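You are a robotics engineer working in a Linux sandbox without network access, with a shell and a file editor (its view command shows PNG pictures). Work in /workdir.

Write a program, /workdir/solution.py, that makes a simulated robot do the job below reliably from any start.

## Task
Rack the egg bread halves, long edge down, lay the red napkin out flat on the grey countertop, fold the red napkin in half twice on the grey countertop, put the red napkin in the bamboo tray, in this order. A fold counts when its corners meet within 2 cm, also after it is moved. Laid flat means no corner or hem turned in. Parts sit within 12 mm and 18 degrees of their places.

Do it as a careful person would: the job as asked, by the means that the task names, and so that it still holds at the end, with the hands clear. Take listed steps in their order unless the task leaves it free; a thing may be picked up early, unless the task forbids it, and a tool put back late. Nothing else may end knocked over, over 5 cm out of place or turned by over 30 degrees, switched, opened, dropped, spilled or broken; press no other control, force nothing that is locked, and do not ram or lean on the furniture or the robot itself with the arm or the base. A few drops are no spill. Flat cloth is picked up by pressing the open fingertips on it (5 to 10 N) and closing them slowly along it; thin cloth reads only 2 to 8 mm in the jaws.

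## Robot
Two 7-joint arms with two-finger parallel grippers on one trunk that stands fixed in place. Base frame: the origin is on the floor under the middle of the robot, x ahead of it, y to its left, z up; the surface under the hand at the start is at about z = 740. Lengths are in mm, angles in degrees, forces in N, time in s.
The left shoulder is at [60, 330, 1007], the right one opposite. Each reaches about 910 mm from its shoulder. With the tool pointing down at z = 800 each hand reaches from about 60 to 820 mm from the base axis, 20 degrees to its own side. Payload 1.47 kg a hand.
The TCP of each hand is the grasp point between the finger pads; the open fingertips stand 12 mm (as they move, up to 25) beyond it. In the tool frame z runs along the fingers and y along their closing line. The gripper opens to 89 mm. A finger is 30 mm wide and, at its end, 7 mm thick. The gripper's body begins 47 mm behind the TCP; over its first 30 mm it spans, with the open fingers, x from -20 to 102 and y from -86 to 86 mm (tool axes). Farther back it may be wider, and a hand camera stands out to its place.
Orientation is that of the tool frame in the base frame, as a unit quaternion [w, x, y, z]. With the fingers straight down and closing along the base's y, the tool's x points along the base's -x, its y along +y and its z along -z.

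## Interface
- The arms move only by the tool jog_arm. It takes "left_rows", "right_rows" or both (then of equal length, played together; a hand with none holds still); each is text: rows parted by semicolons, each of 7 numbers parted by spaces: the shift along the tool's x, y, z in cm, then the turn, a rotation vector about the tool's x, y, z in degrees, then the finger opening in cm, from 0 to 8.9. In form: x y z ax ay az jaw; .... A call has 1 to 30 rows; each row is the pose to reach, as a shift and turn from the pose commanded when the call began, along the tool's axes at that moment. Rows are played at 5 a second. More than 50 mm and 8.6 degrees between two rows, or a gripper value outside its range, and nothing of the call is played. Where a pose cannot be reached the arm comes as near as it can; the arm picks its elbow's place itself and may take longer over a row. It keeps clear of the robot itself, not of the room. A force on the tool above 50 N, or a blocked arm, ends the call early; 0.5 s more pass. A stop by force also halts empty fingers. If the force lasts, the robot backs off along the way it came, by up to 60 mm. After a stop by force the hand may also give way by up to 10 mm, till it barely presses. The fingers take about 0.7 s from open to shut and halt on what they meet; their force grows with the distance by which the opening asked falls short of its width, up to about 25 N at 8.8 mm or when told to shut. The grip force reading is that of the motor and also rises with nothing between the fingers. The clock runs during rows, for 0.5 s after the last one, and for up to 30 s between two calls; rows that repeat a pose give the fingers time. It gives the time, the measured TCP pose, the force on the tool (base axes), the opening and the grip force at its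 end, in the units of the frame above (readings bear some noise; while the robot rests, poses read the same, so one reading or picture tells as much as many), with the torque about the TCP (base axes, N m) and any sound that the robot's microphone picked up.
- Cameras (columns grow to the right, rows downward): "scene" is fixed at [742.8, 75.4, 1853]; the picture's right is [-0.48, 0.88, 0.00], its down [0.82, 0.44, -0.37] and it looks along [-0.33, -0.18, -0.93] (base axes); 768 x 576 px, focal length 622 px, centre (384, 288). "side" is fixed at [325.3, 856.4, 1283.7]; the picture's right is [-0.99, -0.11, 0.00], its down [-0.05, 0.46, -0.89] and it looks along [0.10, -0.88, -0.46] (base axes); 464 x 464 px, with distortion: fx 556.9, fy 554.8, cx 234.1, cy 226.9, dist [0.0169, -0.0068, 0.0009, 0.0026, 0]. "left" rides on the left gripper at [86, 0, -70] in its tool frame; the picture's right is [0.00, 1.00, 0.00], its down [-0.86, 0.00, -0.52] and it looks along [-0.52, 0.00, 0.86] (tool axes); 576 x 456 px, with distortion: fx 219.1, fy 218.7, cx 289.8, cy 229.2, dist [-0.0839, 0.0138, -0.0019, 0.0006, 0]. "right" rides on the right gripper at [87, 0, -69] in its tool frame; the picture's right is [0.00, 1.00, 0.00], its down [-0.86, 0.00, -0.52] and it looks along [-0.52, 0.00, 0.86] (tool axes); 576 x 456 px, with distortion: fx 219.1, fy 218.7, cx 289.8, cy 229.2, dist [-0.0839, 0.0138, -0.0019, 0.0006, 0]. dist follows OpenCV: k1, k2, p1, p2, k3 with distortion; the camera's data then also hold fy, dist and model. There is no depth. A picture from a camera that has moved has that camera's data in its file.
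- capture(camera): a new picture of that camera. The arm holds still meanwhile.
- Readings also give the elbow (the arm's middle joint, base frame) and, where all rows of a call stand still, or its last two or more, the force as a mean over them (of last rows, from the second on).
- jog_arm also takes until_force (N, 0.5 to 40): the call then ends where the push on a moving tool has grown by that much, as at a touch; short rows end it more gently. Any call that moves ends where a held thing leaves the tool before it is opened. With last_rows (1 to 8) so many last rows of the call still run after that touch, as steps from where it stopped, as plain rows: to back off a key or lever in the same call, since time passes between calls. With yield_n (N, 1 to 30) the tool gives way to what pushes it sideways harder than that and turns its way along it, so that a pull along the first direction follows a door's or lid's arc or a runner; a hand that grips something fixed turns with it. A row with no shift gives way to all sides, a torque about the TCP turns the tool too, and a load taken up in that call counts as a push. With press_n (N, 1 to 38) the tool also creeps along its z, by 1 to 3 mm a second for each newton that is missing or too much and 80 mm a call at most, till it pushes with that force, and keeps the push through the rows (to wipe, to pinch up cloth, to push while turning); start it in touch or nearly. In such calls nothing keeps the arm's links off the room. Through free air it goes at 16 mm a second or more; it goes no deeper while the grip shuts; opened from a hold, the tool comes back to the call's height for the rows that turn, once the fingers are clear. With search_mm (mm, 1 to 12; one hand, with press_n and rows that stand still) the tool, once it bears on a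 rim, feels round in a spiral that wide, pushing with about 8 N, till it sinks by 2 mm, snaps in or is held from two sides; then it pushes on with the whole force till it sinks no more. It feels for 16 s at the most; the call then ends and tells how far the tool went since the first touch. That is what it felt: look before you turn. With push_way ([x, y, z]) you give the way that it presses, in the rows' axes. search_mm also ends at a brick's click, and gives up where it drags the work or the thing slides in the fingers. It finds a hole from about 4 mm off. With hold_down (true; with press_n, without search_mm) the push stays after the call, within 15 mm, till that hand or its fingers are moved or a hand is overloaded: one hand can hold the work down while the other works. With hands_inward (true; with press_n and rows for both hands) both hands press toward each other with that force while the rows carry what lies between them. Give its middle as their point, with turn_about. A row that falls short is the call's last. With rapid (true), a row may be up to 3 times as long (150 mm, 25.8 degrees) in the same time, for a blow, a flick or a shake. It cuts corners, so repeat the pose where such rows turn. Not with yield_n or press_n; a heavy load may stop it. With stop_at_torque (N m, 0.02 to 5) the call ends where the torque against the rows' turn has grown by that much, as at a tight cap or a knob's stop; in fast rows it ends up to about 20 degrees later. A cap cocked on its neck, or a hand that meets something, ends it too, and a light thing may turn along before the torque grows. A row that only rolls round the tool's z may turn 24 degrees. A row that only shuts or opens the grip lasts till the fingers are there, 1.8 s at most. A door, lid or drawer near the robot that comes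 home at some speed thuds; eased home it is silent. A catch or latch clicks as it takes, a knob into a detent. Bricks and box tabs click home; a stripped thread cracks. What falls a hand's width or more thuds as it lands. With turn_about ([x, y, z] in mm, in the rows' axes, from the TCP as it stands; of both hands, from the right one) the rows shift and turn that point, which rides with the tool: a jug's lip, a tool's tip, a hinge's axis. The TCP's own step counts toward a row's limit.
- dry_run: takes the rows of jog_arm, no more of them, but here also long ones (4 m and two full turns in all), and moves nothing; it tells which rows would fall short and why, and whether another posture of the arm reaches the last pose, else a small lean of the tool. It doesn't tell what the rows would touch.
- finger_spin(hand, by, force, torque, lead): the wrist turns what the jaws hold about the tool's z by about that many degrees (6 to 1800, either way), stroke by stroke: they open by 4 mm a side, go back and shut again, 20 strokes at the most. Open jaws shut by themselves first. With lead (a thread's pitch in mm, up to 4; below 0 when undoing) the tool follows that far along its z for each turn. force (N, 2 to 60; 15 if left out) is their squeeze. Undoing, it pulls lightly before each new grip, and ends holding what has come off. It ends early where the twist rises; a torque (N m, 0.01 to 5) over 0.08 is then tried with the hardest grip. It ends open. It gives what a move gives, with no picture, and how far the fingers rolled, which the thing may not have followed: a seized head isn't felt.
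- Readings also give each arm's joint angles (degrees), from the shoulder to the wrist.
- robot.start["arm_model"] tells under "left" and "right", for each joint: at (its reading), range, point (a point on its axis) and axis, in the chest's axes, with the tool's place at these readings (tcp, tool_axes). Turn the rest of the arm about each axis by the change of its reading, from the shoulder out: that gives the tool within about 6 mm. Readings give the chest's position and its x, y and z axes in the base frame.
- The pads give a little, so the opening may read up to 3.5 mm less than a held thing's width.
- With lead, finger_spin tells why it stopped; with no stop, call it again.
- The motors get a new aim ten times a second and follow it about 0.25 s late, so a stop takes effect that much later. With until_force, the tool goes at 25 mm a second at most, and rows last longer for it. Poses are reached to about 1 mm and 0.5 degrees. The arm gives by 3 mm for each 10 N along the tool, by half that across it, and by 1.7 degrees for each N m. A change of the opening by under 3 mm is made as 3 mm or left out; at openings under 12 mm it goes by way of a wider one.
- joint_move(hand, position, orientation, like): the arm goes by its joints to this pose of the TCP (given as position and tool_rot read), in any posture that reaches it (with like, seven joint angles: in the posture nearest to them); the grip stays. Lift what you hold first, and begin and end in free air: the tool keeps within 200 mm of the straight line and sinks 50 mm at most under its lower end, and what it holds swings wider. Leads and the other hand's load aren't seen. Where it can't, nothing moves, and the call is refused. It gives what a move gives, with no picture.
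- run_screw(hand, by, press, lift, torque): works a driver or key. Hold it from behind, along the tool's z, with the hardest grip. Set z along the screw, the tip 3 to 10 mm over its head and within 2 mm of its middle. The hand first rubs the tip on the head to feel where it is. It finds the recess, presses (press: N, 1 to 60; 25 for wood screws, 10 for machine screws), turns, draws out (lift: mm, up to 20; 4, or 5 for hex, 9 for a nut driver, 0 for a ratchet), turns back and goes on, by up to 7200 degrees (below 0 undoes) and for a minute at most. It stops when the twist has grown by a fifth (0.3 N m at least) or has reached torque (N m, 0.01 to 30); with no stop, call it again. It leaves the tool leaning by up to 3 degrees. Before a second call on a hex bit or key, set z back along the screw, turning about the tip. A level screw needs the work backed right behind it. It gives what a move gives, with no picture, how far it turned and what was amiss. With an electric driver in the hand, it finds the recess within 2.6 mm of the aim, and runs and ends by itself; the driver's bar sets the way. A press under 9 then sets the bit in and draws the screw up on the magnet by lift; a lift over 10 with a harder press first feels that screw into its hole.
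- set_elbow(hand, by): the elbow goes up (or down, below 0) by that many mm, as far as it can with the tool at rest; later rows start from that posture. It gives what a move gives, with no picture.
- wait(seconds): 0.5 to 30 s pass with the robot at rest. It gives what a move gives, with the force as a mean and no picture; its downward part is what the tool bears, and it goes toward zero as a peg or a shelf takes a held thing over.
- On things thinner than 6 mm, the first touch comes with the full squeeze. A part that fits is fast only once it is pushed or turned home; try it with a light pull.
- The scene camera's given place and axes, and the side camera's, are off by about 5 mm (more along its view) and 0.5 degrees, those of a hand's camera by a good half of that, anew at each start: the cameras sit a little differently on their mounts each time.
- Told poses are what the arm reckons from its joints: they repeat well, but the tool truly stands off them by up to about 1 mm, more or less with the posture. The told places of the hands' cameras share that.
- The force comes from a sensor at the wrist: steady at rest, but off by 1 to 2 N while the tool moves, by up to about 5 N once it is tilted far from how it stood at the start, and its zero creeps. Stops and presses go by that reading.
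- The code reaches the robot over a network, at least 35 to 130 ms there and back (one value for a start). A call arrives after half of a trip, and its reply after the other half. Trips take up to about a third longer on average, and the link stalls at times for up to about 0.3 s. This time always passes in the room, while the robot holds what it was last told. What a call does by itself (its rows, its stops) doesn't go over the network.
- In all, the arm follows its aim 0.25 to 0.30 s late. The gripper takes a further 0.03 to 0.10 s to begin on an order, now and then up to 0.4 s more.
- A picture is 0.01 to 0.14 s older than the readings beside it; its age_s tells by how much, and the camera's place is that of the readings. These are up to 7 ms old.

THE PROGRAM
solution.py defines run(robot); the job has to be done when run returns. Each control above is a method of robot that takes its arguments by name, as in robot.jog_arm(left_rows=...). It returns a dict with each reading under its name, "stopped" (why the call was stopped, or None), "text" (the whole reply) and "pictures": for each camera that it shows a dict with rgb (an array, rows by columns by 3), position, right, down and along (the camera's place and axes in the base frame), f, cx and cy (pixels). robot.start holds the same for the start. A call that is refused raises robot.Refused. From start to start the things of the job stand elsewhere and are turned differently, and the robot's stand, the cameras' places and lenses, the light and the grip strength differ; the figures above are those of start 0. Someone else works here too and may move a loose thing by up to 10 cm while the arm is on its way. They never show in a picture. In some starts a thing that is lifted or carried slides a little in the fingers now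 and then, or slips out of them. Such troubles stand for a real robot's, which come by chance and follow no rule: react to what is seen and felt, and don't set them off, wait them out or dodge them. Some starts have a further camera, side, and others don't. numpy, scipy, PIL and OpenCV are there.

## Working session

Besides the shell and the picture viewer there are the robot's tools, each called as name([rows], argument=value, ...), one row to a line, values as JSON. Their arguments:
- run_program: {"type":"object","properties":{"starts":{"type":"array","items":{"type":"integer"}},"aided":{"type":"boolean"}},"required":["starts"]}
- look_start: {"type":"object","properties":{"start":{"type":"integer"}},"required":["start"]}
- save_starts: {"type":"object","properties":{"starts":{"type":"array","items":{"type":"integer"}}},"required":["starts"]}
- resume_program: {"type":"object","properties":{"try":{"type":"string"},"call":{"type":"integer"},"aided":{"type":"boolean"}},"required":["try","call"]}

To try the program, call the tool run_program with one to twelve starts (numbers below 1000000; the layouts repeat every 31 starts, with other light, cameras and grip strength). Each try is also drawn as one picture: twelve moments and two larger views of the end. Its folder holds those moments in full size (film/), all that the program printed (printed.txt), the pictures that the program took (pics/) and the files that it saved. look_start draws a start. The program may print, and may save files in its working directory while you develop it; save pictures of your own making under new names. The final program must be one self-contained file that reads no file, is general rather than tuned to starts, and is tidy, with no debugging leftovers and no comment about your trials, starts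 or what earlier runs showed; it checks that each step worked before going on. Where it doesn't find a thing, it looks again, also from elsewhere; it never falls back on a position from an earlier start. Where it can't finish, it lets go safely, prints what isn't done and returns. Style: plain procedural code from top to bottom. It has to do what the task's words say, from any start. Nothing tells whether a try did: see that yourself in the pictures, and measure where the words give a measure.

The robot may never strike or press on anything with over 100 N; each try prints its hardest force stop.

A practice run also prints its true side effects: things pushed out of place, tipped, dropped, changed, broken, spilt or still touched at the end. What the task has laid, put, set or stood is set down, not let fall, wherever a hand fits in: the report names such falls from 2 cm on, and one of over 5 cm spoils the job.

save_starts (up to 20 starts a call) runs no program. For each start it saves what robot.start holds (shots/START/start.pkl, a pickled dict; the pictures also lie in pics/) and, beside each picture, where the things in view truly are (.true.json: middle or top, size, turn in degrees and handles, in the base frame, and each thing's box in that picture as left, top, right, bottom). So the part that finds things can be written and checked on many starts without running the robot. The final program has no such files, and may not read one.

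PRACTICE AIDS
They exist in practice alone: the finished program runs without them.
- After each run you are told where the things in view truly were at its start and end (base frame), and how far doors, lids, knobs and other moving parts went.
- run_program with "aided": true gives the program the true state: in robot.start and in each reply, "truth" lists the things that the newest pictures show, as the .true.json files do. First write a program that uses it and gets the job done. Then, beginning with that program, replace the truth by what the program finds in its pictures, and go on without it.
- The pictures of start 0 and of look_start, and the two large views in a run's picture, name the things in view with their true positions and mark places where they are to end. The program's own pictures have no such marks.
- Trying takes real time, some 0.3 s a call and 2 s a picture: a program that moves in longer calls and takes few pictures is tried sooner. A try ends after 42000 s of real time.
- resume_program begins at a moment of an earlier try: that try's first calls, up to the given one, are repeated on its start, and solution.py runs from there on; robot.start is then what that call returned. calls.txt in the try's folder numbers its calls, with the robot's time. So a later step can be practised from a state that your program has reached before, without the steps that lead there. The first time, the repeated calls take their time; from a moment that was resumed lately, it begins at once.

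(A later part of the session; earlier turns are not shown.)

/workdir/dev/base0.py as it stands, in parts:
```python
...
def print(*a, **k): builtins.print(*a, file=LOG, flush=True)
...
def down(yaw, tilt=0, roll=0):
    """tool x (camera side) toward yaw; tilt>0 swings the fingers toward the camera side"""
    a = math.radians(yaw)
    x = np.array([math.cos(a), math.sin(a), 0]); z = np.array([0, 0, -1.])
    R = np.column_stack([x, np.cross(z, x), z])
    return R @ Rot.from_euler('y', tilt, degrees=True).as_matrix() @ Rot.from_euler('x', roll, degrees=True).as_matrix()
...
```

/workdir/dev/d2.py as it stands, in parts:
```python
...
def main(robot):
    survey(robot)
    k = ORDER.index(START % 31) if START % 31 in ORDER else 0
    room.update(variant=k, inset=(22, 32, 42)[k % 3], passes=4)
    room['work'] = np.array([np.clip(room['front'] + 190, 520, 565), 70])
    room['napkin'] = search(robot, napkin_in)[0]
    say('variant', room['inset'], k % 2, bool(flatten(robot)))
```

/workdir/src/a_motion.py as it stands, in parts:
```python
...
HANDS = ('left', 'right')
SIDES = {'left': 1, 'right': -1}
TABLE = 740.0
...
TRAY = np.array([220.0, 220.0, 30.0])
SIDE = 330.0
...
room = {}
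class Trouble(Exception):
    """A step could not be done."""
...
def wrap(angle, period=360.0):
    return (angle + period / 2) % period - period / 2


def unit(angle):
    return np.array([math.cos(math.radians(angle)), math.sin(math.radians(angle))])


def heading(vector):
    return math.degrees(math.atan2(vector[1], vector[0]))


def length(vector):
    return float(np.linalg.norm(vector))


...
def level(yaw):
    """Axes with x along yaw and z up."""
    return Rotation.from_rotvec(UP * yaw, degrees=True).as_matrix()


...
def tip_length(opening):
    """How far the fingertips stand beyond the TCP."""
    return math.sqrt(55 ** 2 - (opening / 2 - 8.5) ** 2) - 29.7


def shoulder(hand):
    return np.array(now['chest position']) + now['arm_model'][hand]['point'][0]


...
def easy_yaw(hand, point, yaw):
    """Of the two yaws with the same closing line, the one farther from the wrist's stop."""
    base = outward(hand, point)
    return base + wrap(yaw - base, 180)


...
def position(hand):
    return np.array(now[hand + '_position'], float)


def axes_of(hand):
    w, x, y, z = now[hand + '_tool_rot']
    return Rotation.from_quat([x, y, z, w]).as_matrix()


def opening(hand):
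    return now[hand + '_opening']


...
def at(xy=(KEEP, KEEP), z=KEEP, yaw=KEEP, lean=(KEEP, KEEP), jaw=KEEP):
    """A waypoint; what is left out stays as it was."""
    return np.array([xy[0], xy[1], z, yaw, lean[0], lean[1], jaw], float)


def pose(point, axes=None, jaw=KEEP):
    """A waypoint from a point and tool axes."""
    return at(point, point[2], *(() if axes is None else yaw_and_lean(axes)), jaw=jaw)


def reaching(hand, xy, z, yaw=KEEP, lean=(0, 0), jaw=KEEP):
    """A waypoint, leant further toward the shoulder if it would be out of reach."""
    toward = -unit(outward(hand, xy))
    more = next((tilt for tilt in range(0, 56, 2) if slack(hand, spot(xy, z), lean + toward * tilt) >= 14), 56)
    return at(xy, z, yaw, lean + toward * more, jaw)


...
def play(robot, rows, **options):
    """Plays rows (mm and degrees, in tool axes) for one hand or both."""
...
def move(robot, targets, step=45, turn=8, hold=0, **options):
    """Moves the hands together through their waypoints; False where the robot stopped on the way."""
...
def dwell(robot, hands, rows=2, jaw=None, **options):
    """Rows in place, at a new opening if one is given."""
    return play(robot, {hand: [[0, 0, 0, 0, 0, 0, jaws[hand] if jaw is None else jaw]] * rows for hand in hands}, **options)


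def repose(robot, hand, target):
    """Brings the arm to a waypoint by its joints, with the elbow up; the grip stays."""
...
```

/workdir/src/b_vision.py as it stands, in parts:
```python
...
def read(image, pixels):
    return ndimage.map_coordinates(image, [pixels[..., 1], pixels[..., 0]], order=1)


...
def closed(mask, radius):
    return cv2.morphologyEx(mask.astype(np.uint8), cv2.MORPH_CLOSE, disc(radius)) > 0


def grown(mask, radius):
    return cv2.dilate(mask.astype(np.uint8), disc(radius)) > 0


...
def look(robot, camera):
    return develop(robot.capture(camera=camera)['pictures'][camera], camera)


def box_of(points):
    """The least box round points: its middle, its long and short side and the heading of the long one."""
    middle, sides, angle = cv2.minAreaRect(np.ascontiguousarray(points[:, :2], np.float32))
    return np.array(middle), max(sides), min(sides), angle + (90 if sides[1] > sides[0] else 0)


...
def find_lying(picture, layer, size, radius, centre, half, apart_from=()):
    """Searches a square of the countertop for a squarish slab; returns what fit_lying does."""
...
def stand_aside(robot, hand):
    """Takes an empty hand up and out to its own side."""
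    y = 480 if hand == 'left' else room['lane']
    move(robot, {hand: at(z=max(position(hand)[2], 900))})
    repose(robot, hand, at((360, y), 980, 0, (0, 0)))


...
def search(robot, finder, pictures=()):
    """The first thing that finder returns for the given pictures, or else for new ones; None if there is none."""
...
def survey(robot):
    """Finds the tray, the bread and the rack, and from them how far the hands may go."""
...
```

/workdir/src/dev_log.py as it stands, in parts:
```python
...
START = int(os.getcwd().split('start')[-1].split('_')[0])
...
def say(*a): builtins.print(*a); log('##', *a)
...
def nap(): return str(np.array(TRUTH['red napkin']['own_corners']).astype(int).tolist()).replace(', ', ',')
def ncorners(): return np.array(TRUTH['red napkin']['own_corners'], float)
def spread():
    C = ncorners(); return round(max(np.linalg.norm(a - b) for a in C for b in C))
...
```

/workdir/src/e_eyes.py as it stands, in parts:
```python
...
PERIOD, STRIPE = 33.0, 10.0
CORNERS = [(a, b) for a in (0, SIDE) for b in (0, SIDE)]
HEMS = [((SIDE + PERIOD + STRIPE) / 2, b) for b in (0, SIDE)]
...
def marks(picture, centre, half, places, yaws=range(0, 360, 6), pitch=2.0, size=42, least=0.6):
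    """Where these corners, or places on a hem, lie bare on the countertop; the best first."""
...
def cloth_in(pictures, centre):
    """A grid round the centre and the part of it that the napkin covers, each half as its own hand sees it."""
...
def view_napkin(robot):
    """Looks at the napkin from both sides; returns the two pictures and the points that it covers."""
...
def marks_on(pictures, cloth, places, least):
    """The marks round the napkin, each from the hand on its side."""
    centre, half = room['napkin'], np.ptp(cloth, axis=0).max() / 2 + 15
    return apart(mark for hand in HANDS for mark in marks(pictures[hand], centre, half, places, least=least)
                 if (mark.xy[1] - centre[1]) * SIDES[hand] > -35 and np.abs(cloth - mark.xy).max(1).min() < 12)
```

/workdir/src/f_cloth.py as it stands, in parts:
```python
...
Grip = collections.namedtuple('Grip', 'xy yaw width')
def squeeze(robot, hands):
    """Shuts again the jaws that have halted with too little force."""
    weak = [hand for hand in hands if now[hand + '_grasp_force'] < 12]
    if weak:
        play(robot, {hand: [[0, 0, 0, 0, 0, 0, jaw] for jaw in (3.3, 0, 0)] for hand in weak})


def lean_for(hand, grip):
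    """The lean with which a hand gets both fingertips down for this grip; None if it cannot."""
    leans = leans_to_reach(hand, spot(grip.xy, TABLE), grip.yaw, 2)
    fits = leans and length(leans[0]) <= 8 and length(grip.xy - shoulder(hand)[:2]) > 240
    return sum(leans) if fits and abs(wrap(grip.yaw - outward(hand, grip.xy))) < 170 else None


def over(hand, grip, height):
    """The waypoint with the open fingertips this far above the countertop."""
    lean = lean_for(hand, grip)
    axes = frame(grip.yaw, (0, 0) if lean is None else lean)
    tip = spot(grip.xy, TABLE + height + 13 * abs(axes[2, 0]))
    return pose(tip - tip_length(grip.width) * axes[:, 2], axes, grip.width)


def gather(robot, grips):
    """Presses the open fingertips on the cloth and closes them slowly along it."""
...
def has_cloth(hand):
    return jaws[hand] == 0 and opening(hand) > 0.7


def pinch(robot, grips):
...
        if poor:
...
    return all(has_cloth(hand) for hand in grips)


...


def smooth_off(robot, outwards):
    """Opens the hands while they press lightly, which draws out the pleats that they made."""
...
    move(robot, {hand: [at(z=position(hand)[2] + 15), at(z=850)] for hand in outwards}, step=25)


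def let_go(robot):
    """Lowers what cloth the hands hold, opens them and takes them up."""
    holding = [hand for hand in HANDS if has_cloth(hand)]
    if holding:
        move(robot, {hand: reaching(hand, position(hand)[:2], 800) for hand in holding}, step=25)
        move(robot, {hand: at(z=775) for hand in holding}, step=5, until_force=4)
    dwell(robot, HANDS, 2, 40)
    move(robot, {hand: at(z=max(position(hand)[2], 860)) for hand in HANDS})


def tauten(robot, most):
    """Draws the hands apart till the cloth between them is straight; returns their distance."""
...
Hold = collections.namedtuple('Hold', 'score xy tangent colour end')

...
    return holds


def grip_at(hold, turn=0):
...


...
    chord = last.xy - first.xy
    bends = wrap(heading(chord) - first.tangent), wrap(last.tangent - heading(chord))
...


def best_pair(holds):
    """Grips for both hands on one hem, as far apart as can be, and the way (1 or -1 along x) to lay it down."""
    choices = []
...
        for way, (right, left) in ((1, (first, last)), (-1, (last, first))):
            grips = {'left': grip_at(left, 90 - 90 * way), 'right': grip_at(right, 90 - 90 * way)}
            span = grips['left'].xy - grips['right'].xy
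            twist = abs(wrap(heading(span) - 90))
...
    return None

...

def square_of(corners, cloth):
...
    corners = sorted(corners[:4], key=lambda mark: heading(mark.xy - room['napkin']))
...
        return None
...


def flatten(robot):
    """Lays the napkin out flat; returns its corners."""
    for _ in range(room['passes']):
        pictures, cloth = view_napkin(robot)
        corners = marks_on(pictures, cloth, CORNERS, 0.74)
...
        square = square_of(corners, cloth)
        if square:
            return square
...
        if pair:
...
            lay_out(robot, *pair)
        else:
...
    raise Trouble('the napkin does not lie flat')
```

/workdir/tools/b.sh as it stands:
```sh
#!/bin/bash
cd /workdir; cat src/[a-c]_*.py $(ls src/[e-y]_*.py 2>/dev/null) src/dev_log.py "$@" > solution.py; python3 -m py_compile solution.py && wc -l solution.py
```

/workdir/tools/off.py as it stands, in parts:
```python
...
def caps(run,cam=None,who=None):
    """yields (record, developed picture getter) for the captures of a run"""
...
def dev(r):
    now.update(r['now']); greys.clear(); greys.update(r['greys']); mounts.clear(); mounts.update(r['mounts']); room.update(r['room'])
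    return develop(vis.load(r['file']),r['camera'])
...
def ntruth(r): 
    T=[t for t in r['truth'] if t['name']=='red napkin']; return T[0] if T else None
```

View /workdir/view/a.png

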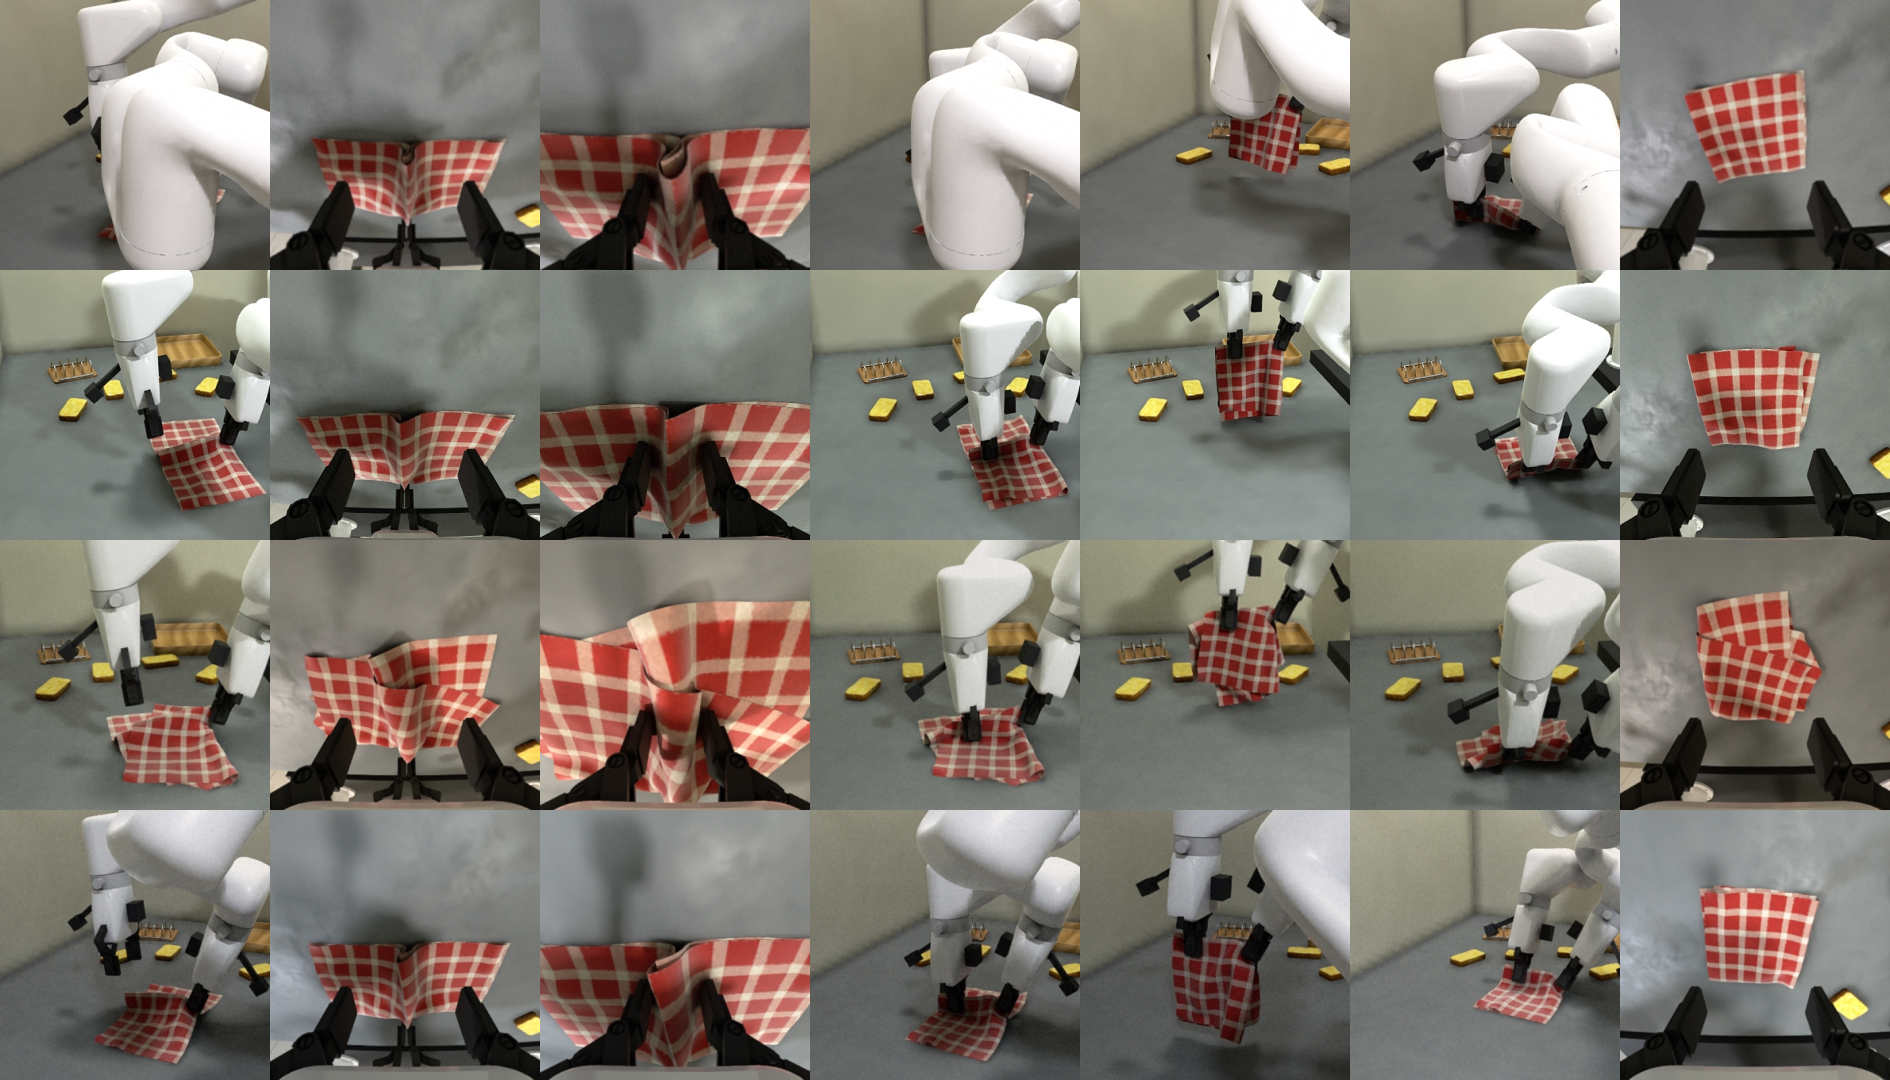

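```bash
cd /workdir; python3 - <<'E'
s=open('src/f_cloth.py').read()
s=s.replace("length(leans[0]) <= 20","length(leans[0]) <= 8")
a=s.index('def pinch('); b=s.index('def let_go')
s=s[:a]+'''def pinch(robot, grips):
    """Pinches up the cloth, again with a hand that has too little of it; True if all hands have some."""
    for least in (None, 1.3, 0.7):
        poor = {hand: grip for hand, grip in grips.items() if least is None or opening(hand) < least}
        if poor:
            if least: say('  again', [opening(hand) for hand in poor])
            gather(robot, poor)
    return all(has_cloth(hand) for hand in grips)


def together(robot, steps, **options):
    """Moves the hands through steps, each of which holds a waypoint for every one of them."""
    return move(robot, {hand: [step[hand] for step in steps] for hand in steps[0]}, **options)


def smooth_off(robot, outwards):
    """Opens the hands while they press lightly, which draws out the pleats that they made."""
    dwell(robot, outwards, 2, press_n=4)
    play(robot, {hand: [[0, np.sign(axes_of(hand)[:2, 1] @ way) * jaw / 2, tip_length(0) - tip_length(jaw), 0, 0, 0, jaw]
                        for jaw in np.linspace(0, 44, 10)[1:]] for hand, way in outwards.items()}, press_n=4)
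    move(robot, {hand: [at(z=position(hand)[2] + 15), at(z=850)] for hand in outwards}, step=25)


'''+s[b:]
s=s.replace("room['inset']","32")
a=s.index('def holds_from'); b=s.index('def square_of')
s=s[:a]+'''def holds_on(pictures, cloth, corners):
    """Places to take the napkin by. A tangent has the cloth on its left; end is -1 or 1 where a hem starts or ends."""
    holds = [Hold(mark.score, mark.xy, mark.yaw, mark.place[1], -1) for mark in corners]
    holds += [Hold(mark.score, mark.xy, mark.yaw - 90, mark.place[0], 1) for mark in corners]
    holds += [Hold(mark.score, mark.xy, mark.yaw, mark.place[1], 0) for mark in marks_on(pictures, cloth, HEMS, 0.79)]
    for way in range(0, 360, 15):
        reach = cloth @ unit(way)
        rim = cloth[reach > reach.max() - 5]
        middle = rim[np.linalg.norm(rim - rim.mean(0), axis=1).argmin()]
        if (np.linalg.norm(cloth - middle + 14 * unit(way), axis=1) < 20).sum() > 240:
            holds.append(Hold(0.7, middle, way + 90, None, 0))
    return holds


def grip_at(hold, turn=0):
    return Grip(hold.xy - hold.end * 32 * unit(hold.tangent) + 13 * unit(hold.tangent + 90), hold.tangent - 90 + turn, 40)


def on_one_hem(first, last):
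    chord = last.xy - first.xy
    bends = wrap(heading(chord) - first.tangent), wrap(last.tangent - heading(chord))
    return (first.end <= 0 <= last.end and {first.colour, last.colour} - {None} != {0, SIDE} and -35 < min(bends) and max(bends) < 80
            and length(chord) < (SIDE + 15) * unit(0.35 * sum(bends))[0])


def best_pair(holds):
    """Grips for both hands on one hem, as far apart as can be, and the way (1 or -1 along x) to lay it down."""
    choices = []
    for first, last in filter(lambda pair: on_one_hem(*pair), itertools.permutations(holds, 2)):
        for way, (right, left) in ((1, (first, last)), (-1, (last, first))):
            grips = {'left': grip_at(left, 90 - 90 * way), 'right': grip_at(right, 90 - 90 * way)}
            span = grips['left'].xy - grips['right'].xy
            twist = abs(wrap(heading(span) - 90))
            if length(span) > 125 and twist < 110:
                sure = sum(900 * (min(hold.score, 0.87) - 0.87) + abs(hold.end) * np.interp(hold.score, [0.74, 0.8], [40, 150]) for hold in (first, last))
                choices.append((min(length(span), 220) + sure - twist / 2 + 10 * way, grips, way, last.end - first.end))
    for _, grips, way, corners in sorted(choices, key=lambda choice: -choice[0])[:40]:
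        if all(lean_for(hand, grips[hand]) is not None for hand in HANDS):
            return grips, way, corners
    return None


def lay_out(robot, grips, way, corners):
    """Lifts the napkin by one hem, draws that straight and lays the napkin down behind it."""
    move(robot, {hand: over(hand, grip, 110) for hand, grip in grips.items()})
    if not pinch(robot, grips):
        return let_go(robot)
    say('  grips', opening('left'), opening('right'))
    top = 1100 if corners == 2 else 1140
    end = room['work'] + (150 * way, 0)
    middle, span = (position('left') + position('right'))[:2] / 2, (position('left') - position('right'))[:2]
    high = end - (280 * way, 0)

    def both(centre, z, gap, turned=0.0):
        across = unit(90 + wrap(heading(span) - 90) * turned)
        return {hand: reaching(hand, centre + SIDES[hand] * gap / 2 * across, z, wrap(grips[hand].yaw) * turned) for hand in HANDS}

    gap = length(span)
    rise = [both(middle + (high - middle) * t * t, 770 + (top - 770) * t, gap, 1 - t) for t in (0.25, 0.5, 0.75, 1)]
    if not together(robot, rise, step=35):
        together(robot, rise[-1:], step=35)
    squeeze(robot, [hand for hand in HANDS if has_cloth(hand)])
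    if all(has_cloth(hand) for hand in HANDS):
        gap = tauten(robot, SIDE - 30)
    say('  gap', round(length(span)), round(gap), opening('left'), opening('right'))
    path = [both(end - (back * way, 0), z, gap) for back, z in ((430, top), (375, top - 40), (300, 1035), (25, 778), (0, 768))]
    together(robot, path[:1], step=30, hold=1)
    if not together(robot, path[1:], step=30):
        together(robot, path[3:], step=30)
    smooth_off(robot, {hand: unit(90 * SIDES[hand]) for hand in HANDS})
    room['napkin'] = room['work']


def pull_over(robot, holds):
    """Pulls the napkin across the working place with one hand, which also draws it out."""
    toward = room['work'] - room['napkin']
    way = unit(heading(toward) if length(toward) > 60 else -90 * np.sign(room['napkin'][1] - room['work'][1] or 1))
    choices = [(hold.score + abs(hold.end) / 10 + (hold.xy - room['napkin']) @ way / 300 - length(hold.xy - shoulder(hand)[:2]) / 5000,
                hand, grip_at(hold)._replace(yaw=easy_yaw(hand, hold.xy, hold.tangent - 90))) for hold in holds for hand in HANDS]
    choices = [choice for choice in choices if lean_for(*choice[1:]) is not None]
    if not choices:
        raise Trouble('the napkin is out of reach')
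    _, hand, grip = max(choices, key=lambda choice: choice[0])
    say('  one hand', hand, grip.xy.round())
    stand_aside(robot, 'left' if hand == 'right' else 'right')
    move(robot, {hand: over(hand, grip, 90)})
    if pinch(robot, {hand: grip}):
        end = room['work'] + 120 * way - (30, 0)
        top = 800 if length(toward) > 150 else 960
        move(robot, {hand: [reaching(hand, grip.xy + 15 * way, top), reaching(hand, end - 15 * way, 790), reaching(hand, end, 768)]}, step=25)
        smooth_off(robot, {hand: way})
        room['napkin'] = room['work'] - (30, 0)
    else:
        let_go(robot)


'''+s[b:]
a=s.index('def square_of')
s=s[:a]+'''def square_of(corners, cloth):
    """The corners from the near right one round to the near left one if the napkin lies flat and square, else None."""
    corners = sorted(corners[:4], key=lambda mark: heading(mark.xy - room['napkin']))
    if len(corners) < 4 or min(mark.score for mark in corners) < 0.8 or 4 * len(cloth) < 0.95 * SIDE ** 2:
        return None
    hems = zip(corners, corners[1:] + corners[:1])
    flat = all(abs(length(end.xy - start.xy) - SIDE) < 13 and start.place[1] == end.place[0] for start, end in hems)
    placed = length(room['napkin'] - room['work']) < 130 and abs(heading(corners[1].xy - corners[0].xy)) < 30
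    return corners if flat and placed else None


def flatten(robot):
    """Lays the napkin out flat; returns its corners."""
    for _ in range(room['passes']):
        pictures, cloth = view_napkin(robot)
        corners = marks_on(pictures, cloth, CORNERS, 0.74)
        say('view', TRUTH['red napkin']['lies_open'], [round(100 * m.score) for m in corners])
        square = square_of(corners, cloth)
        if square:
            return square
        holds = holds_on(pictures, cloth, corners)
        pair = length(room['napkin'] - room['work']) < 360 and best_pair(holds)
        if pair:
            say('  pair', *pair[1:])
            lay_out(robot, *pair)
        else:
            pull_over(robot, holds)
    raise Trouble('the napkin does not lie flat')
'''
open('src/f_cloth.py','w').write(s)
E
cat > src/g_folds.py <<'E'


# ---------------------------------------------------------------- folding
#
# For each fold the napkin is lifted along its middle line, so that its halves hang side by side, and laid down again.

Edge = collections.namedtuple('Edge', 'xy tangent colour pale')


def hem_between(start, end):
    """The hem from one corner to the next: its middle, its heading, its colour and which way its pale end lies."""
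    return Edge((start.xy + end.xy) / 2, heading(end.xy - start.xy), start.place[1], 1 if start.place[0] else -1)


def aim_at(robot, edges, depth, width):
    """Hovers over the middle of each edge and finds it anew by the checks; returns the grips, or None if it has moved."""
    def grip_for(xy, tangent):
        return Grip(xy + depth * unit(tangent + 90), tangent - 90, width)

    move(robot, {hand: over(hand, grip_for(edge.xy, edge.tangent), 62) for hand, edge in edges.items()}, hold=1)
    grips = {}
    for hand, edge in edges.items():
        aside = edge.pale * (PERIOD - STRIPE) / 2
        found = marks(look(robot, hand), edge.xy + aside * unit(edge.tangent), 9, [(HEMS[0][0], edge.colour)],
                      edge.tangent + np.arange(-6, 7, 2), pitch=1.0, size=38)
        say('  aim', hand, found and (round(found[0].score, 2), (found[0].xy - edge.xy - aside * unit(edge.tangent)).round().tolist()))
        if not found:
            return None
        grips[hand] = grip_for(found[0].xy - aside * unit(found[0].yaw), (found[0].yaw + edge.tangent) / 2)
    return grips


def fold_once(robot, corners):
    """Folds the flat napkin so that its crease lies on the near side."""
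    grips = aim_at(robot, {'right': hem_between(*corners[:2]), 'left': hem_between(*corners[2:])}, 15, 40)
    if not grips or not pinch(robot, grips):
        return let_go(robot)
    say('  grips', opening('left'), opening('right'))
    gap = length((position('left') - position('right'))[:2])
    crease = room['work'] - (125, 0)

    def both(back, z, lean):
        return {hand: reaching(hand, crease + (back, SIDES[hand] * gap / 2), z, 90 * SIDES[hand], (-lean, 0)) for hand in HANDS}

    if not (move(robot, {hand: at(z=900) for hand in HANDS}, step=25) and together(robot, [both(260, 945, 0)], step=25, turn=5, hold=1)
            and together(robot, [both(215, 905, 0), both(150, 885, 5), both(25, 776, 25), both(0, 772, 25)], step=22)):
        return let_go(robot)
    move(robot, {hand: at(z=774, jaw=18) for hand in HANDS}, hold=2)
    together(robot, [both(-30, 820, 25), both(-20, 870, 10)], step=20)
    room['napkin'] = crease + (78, 0)
    return True


def crease_of(robot, corners):
    """Looks at the halved napkin; returns its crease if its corners meet, else None."""
    pictures, cloth = view_napkin(robot)
    middle, long, short, yaw = box_of(cloth)
    far = unit(wrap(yaw - 90, 180))
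    tops = [marks(pictures[hand], middle + far * short / 2 + SIDES[hand] * long / 2 * unit(heading(far) + 90), 22, [corner.place],
                  heading(far) + 180 + (SIDES[hand] - 1) * 45 + np.arange(-9, 10, 3), least=0.5)
            for hand, corner in (('right', corners[1]), ('left', corners[2]))]
    C = ncorners(); say('half', round(long), round(short), [round(t[0].score, 2) for t in tops if t], 'true', sorted(round(length(a - b)) for a, b in itertools.combinations(C, 2))[:2])
    if not all(tops) or long > SIDE + 16 or not SIDE / 2 - 8 < short < SIDE / 2 + 12:
        return None
    hem = hem_between(tops[0][0], tops[1][0])
    return Edge(hem.xy - far * ((hem.xy - middle) @ far + short / 2), heading(far) - 90, SIDE - hem.colour, -hem.pale)


def clamp(robot, hand, xy, yaw, lean):
    """Closes a hand on a ridge of cloth, with the fingertips just clear of the countertop."""
    move(robot, {hand: at(xy, TABLE + 77, yaw, lean, 44)})
    move(robot, {hand: at(z=TABLE + 7 + tip_length(44))}, step=25, hold=1)
    play(robot, {hand: [[0, 0, tip_length(44) - tip_length(jaw), 0, 0, k % 2, jaw]
                        for k, jaw in enumerate([*np.linspace(44, 0, 8)[1:], 0, 0, 0])]})
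    squeeze(robot, [hand])
    return has_cloth(hand)


def fold_again(robot, crease):
    """Folds the halved napkin: the left hand raises the middle of the crease, and the right takes the ridge that forms."""
    far = unit(crease.tangent + 90)
    repose(robot, 'right', reaching('right', crease.xy + 195 * far, 900, heading(far), 8 * far))
    repose(robot, 'left', at(crease.xy + 10 * far, 880, heading(-far), (0, 0)))
    for depth, width in room['tries']:
        grips = aim_at(robot, {'left': crease}, depth, width)
        if not grips:
            return False
        gather(robot, grips)
        say('  M', depth, width, opening('left'))
        if 2.45 < opening('left') < 5:
            break
        dwell(robot, ['left'], 2, press_n=4)
        play(robot, {'left': [[0, 0, tip_length(0) - tip_length(jaw), 0, 0, k % 2, jaw] for k, jaw in enumerate(np.linspace(0, width, 10)[1:])]}, press_n=4)
        move(robot, {'left': at(z=800)}, step=15)
    else:
        return False
    peak = position('left')[:2] - 35 * far
    move(robot, {'left': at(peak, 800, lean=-15 * far), 'right': at(crease.xy + 150 * far, 850)}, step=10, hold=1)
    look(robot, 'right'); info = nap()
    if not (has_cloth('left') and clamp(robot, 'right', peak + room['s'] * far, heading(far), 4 * far)):
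        return let_go(robot)
    say('  E', opening('right'), opening('left'), info)
    span = position('left') - position('right')
    slope = math.degrees(math.asin(span[2] / length(span)))
    rest, gap = length(span) * unit(0.4 * slope)[::-1]
    leans = {'left': -15 - 0.6 * slope, 'right': 4 - 0.6 * slope}

    def both(centre, z, along, lean=0):
        return {hand: at(centre - SIDES[hand] * gap / 2 * along, z + (hand == 'left') * rest * min((z - 770) / 90, 1),
                         heading(-SIDES[hand] * along), leans[hand] * along + (0, -lean)) for hand in HANDS}

    end, ahead = room['work'] + (-70, -140), unit(0)
    if not (together(robot, [both((position('left') + position('right'))[:2] / 2, 860, far)], step=20)
            and together(robot, [both(end + (0, 260), 930, ahead)], step=22, turn=5, hold=1)
            and together(robot, [both(end + (0, back), z, ahead, lean)
                                 for back, z, lean in ((215, 890, 0), (130, 868, 0), (25, 785, 20), (0, 778, 20))], step=22)):
        return let_go(robot)
    dwell(robot, HANDS, 2, 26)
    together(robot, [both(end - (0, 45), 825, ahead, 20), both(end - (0, 30), 890, ahead, 10)], step=18)
    move(robot, {'left': at(position('left')[:2] + (-20, 170), 940, -140, (0, 0)), 'right': at(position('right')[:2] + (20, 0), 920, lean=(0, 0))})
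    room['napkin'] = end + (10, 78)
    return True


def quarter_of(robot):
    pictures, cloth = view_napkin(robot)
    middle, long, short, yaw = box_of(cloth)
    say('quarter', round(long), round(short), 'true', spread(), nap())
    left = unit(90 + wrap(yaw, 90))
    return Edge(middle + left * ((cloth - middle) @ left).min(), heading(left) - 90, None, None)


# ---------------------------------------------------------------- into the tray

def take_edge(robot, edge):
    """With one fingertip on the countertop beside a folded edge, the other draws that edge up against it."""
    inward, width = unit(edge.tangent + 90), room['din'] + 14
    grip = Grip(edge.xy + (width / 2 - 14) * inward, edge.tangent, width)
    move(robot, {'right': over('right', grip, 60)})
    move(robot, {'right': over('right', grip, 7)}, step=25)
    dwell(robot, ['right'], 3, press_n=6)
    side = np.sign(axes_of('right')[:2, 1] @ inward)
    play(robot, {'right': [[0, side * (width - max(jaw, 5)) / 2, tip_length(width) - tip_length(jaw), 0, 0, 0, jaw]
                           for jaw in np.linspace(width, 0, 11)[1:]]}, press_n=6)
    play(robot, {'right': [[0, 0, -rise, 0, 0, 0, 0] for rise in (1.5, 3, 4, 4, 4)]})
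    squeeze(robot, ['right'])
    say('  edge', opening('right'))
    return has_cloth('right')


def track_tray(picture):
    """Renews the tray's place from a near picture; False if it is not seen."""
    picture['seen'] = picture['seen'] * ~grown(closed(picture['red'] > 0.5, 12), 8)
    middle, yaw, quality = find_lying(picture, 'warm', TRAY, 20, room['tray'][0], 260)
    say('  tray', (middle - TRUTH['bamboo tray']['centre'][:2]).round(), round(wrap(yaw - TRUTH['bamboo tray']['yaw'], 90)), round(quality, 2))
    if quality > 0.6:
        room['tray'] = middle, wrap(yaw, 90)
    return quality > 0.6


def put_in_tray(robot, edge):
    """Carries the folded napkin by its last crease and lays it into the tray."""
    stand_aside(robot, 'left')
    repose(robot, 'right', at(edge.xy, 900, edge.tangent, (0, 0)))
    if not take_edge(robot, edge):
        return let_go(robot)
    start, out = position('right')[:2], unit(edge.tangent - 90)
    move(robot, {'right': [at(start + 10 * out, 812), at(start - 20 * out, 900), at(z=990)]}, step=22)
    info = nap() if look(robot, 'scene') else ''
    middle, yaw = room['tray']
    move(robot, {'right': reaching('right', middle + (-30, 70), 990, yaw + 90, 12 * unit(yaw))}, step=30, turn=5, hold=2)
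    track_tray(look(robot, 'right'))
    say('  hang', opening('right'), info)
    middle, yaw = room['tray']
    way = unit(yaw)
    path = [at(middle + along * way, z, yaw + 90, lean * way) for along, z, lean in room['path']]
    move(robot, {'right': path[:1]}, step=22, hold=3)
    move(robot, {'right': path[1:]}, step=14)
    dwell(robot, ['right'], 2, 26)
    move(robot, {'right': [pose(position('right') - 45 * axes_of('right')[:, 2]), at(middle + (0, 40), 930, lean=(0, 0), jaw=88)]}, step=22, hold=2)
    look(robot, 'right'); look(robot, 'scene')
    say('TRAY', spread(), nap(), ((np.array(TRUTH['red napkin']['centre'][:2]) - middle) @ level(yaw)[:2, :2]).round(), TRUTH['red napkin']['top_z'])
    return True
E
cat > dev/d3.py <<'E'
def main(robot):
    survey(robot)
    k = ORDER.index(START) if START in ORDER else 0
    room.update(passes=6, s=(108, 118)[k // 3 % 2], din=(16, 20)[k % 2])
    room['tries'] = [[(17, 50), (11, 50), (6, 50)], [(11, 50), (6, 50), (17, 50)], [(6, 50), (11, 44), (17, 50)]][k % 3]
    room['path'] = [(-85, 950, 12), (-60, 915, 15), (-20, 885, 18), (62, 795, 20), (80, 783, 20)]
    room['work'] = np.array([np.clip(room['front'] + 190, 520, 565), 60])
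    room['napkin'] = search(robot, napkin_in)[0]
    corners = flatten(robot)
    if not fold_once(robot, corners): return say('no fold')
    crease = crease_of(robot, corners)
    if not crease or not fold_again(robot, crease): return say('no fold 2')
    put_in_tray(robot, quarter_of(robot))
ORDER = [32, 33, 34, 36, 38, 41, 45, 47, 51, 56, 39, 42]
E
tools/b.sh dev/d3.py; cat > /tmp/t.py <<'E'
exec(open('/workdir/tools/off.py').read())
import time
for n in [1,2,3,4,5,7,10,14,16,20,23,25]:
    R=caps(f'027_start{n}'); T=ntruth(R[0]); c=np.array(T['centre'][:2])
    ps={r['camera']:dev(r) for r in R}; t=time.time()
    pts,cl=cloth_in(ps,c); cloth=pts[cl][:,:2]; room['napkin']=(cloth.min(0)+cloth.max(0))/2
    cs=marks_on(ps,cloth,CORNERS,0.74); H=holds_on(ps,cloth,cs); b=best_pair(H)
    print(n,len(H), b and ([(g.xy.round().tolist(),g.yaw) for g in b[0].values()],b[1:]),round(time.time()-t,1))
E
python3 /tmp/t.py
```

```text
1435 solution.py
1 28 ([([526.0, 127.0], 102), ([664.0, 59.0], 6)], (1, 1)) 2.4
2 32 ([([682.0, 24.0], 30), ([651.0, -137.0], -36)], (1, 1)) 2.2
3 32 ([([509.0, 56.0], 108), ([647.0, -34.0], 6)], (1, 1)) 2.0
4 31 ([([493.0, 127.0], 90), ([642.0, 41.0], 6)], (1, 1)) 1.9
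5 34 ([([468.0, 15.0], 102), ([578.0, -116.0], -6)], (1, 2)) 1.9
7 30 ([([630.0, 12.0], 36), ([618.0, -119.0], -30)], (1, 1)) 2.0
10 34 ([([615.0, -134.0], 78), ([707.0, -288.0], -6)], (1, 1)) 1.9
14 27 ([([625.0, -100.0], 66), ([733.0, -214.0], -12)], (1, 2)) 1.9
16 33 ([([408.0, 78.0], 105), ([518.0, -19.0], 6)], (1, 1)) 1.8
20 28 ([([570.0, 97.0], 90), ([677.0, -49.0], -36)], (1, 1)) 2.0
23 33 ([([589.0, 115.0], 60), ([583.0, -30.0], -66)], (1, 1)) 1.9
25 35 None 2.3
```

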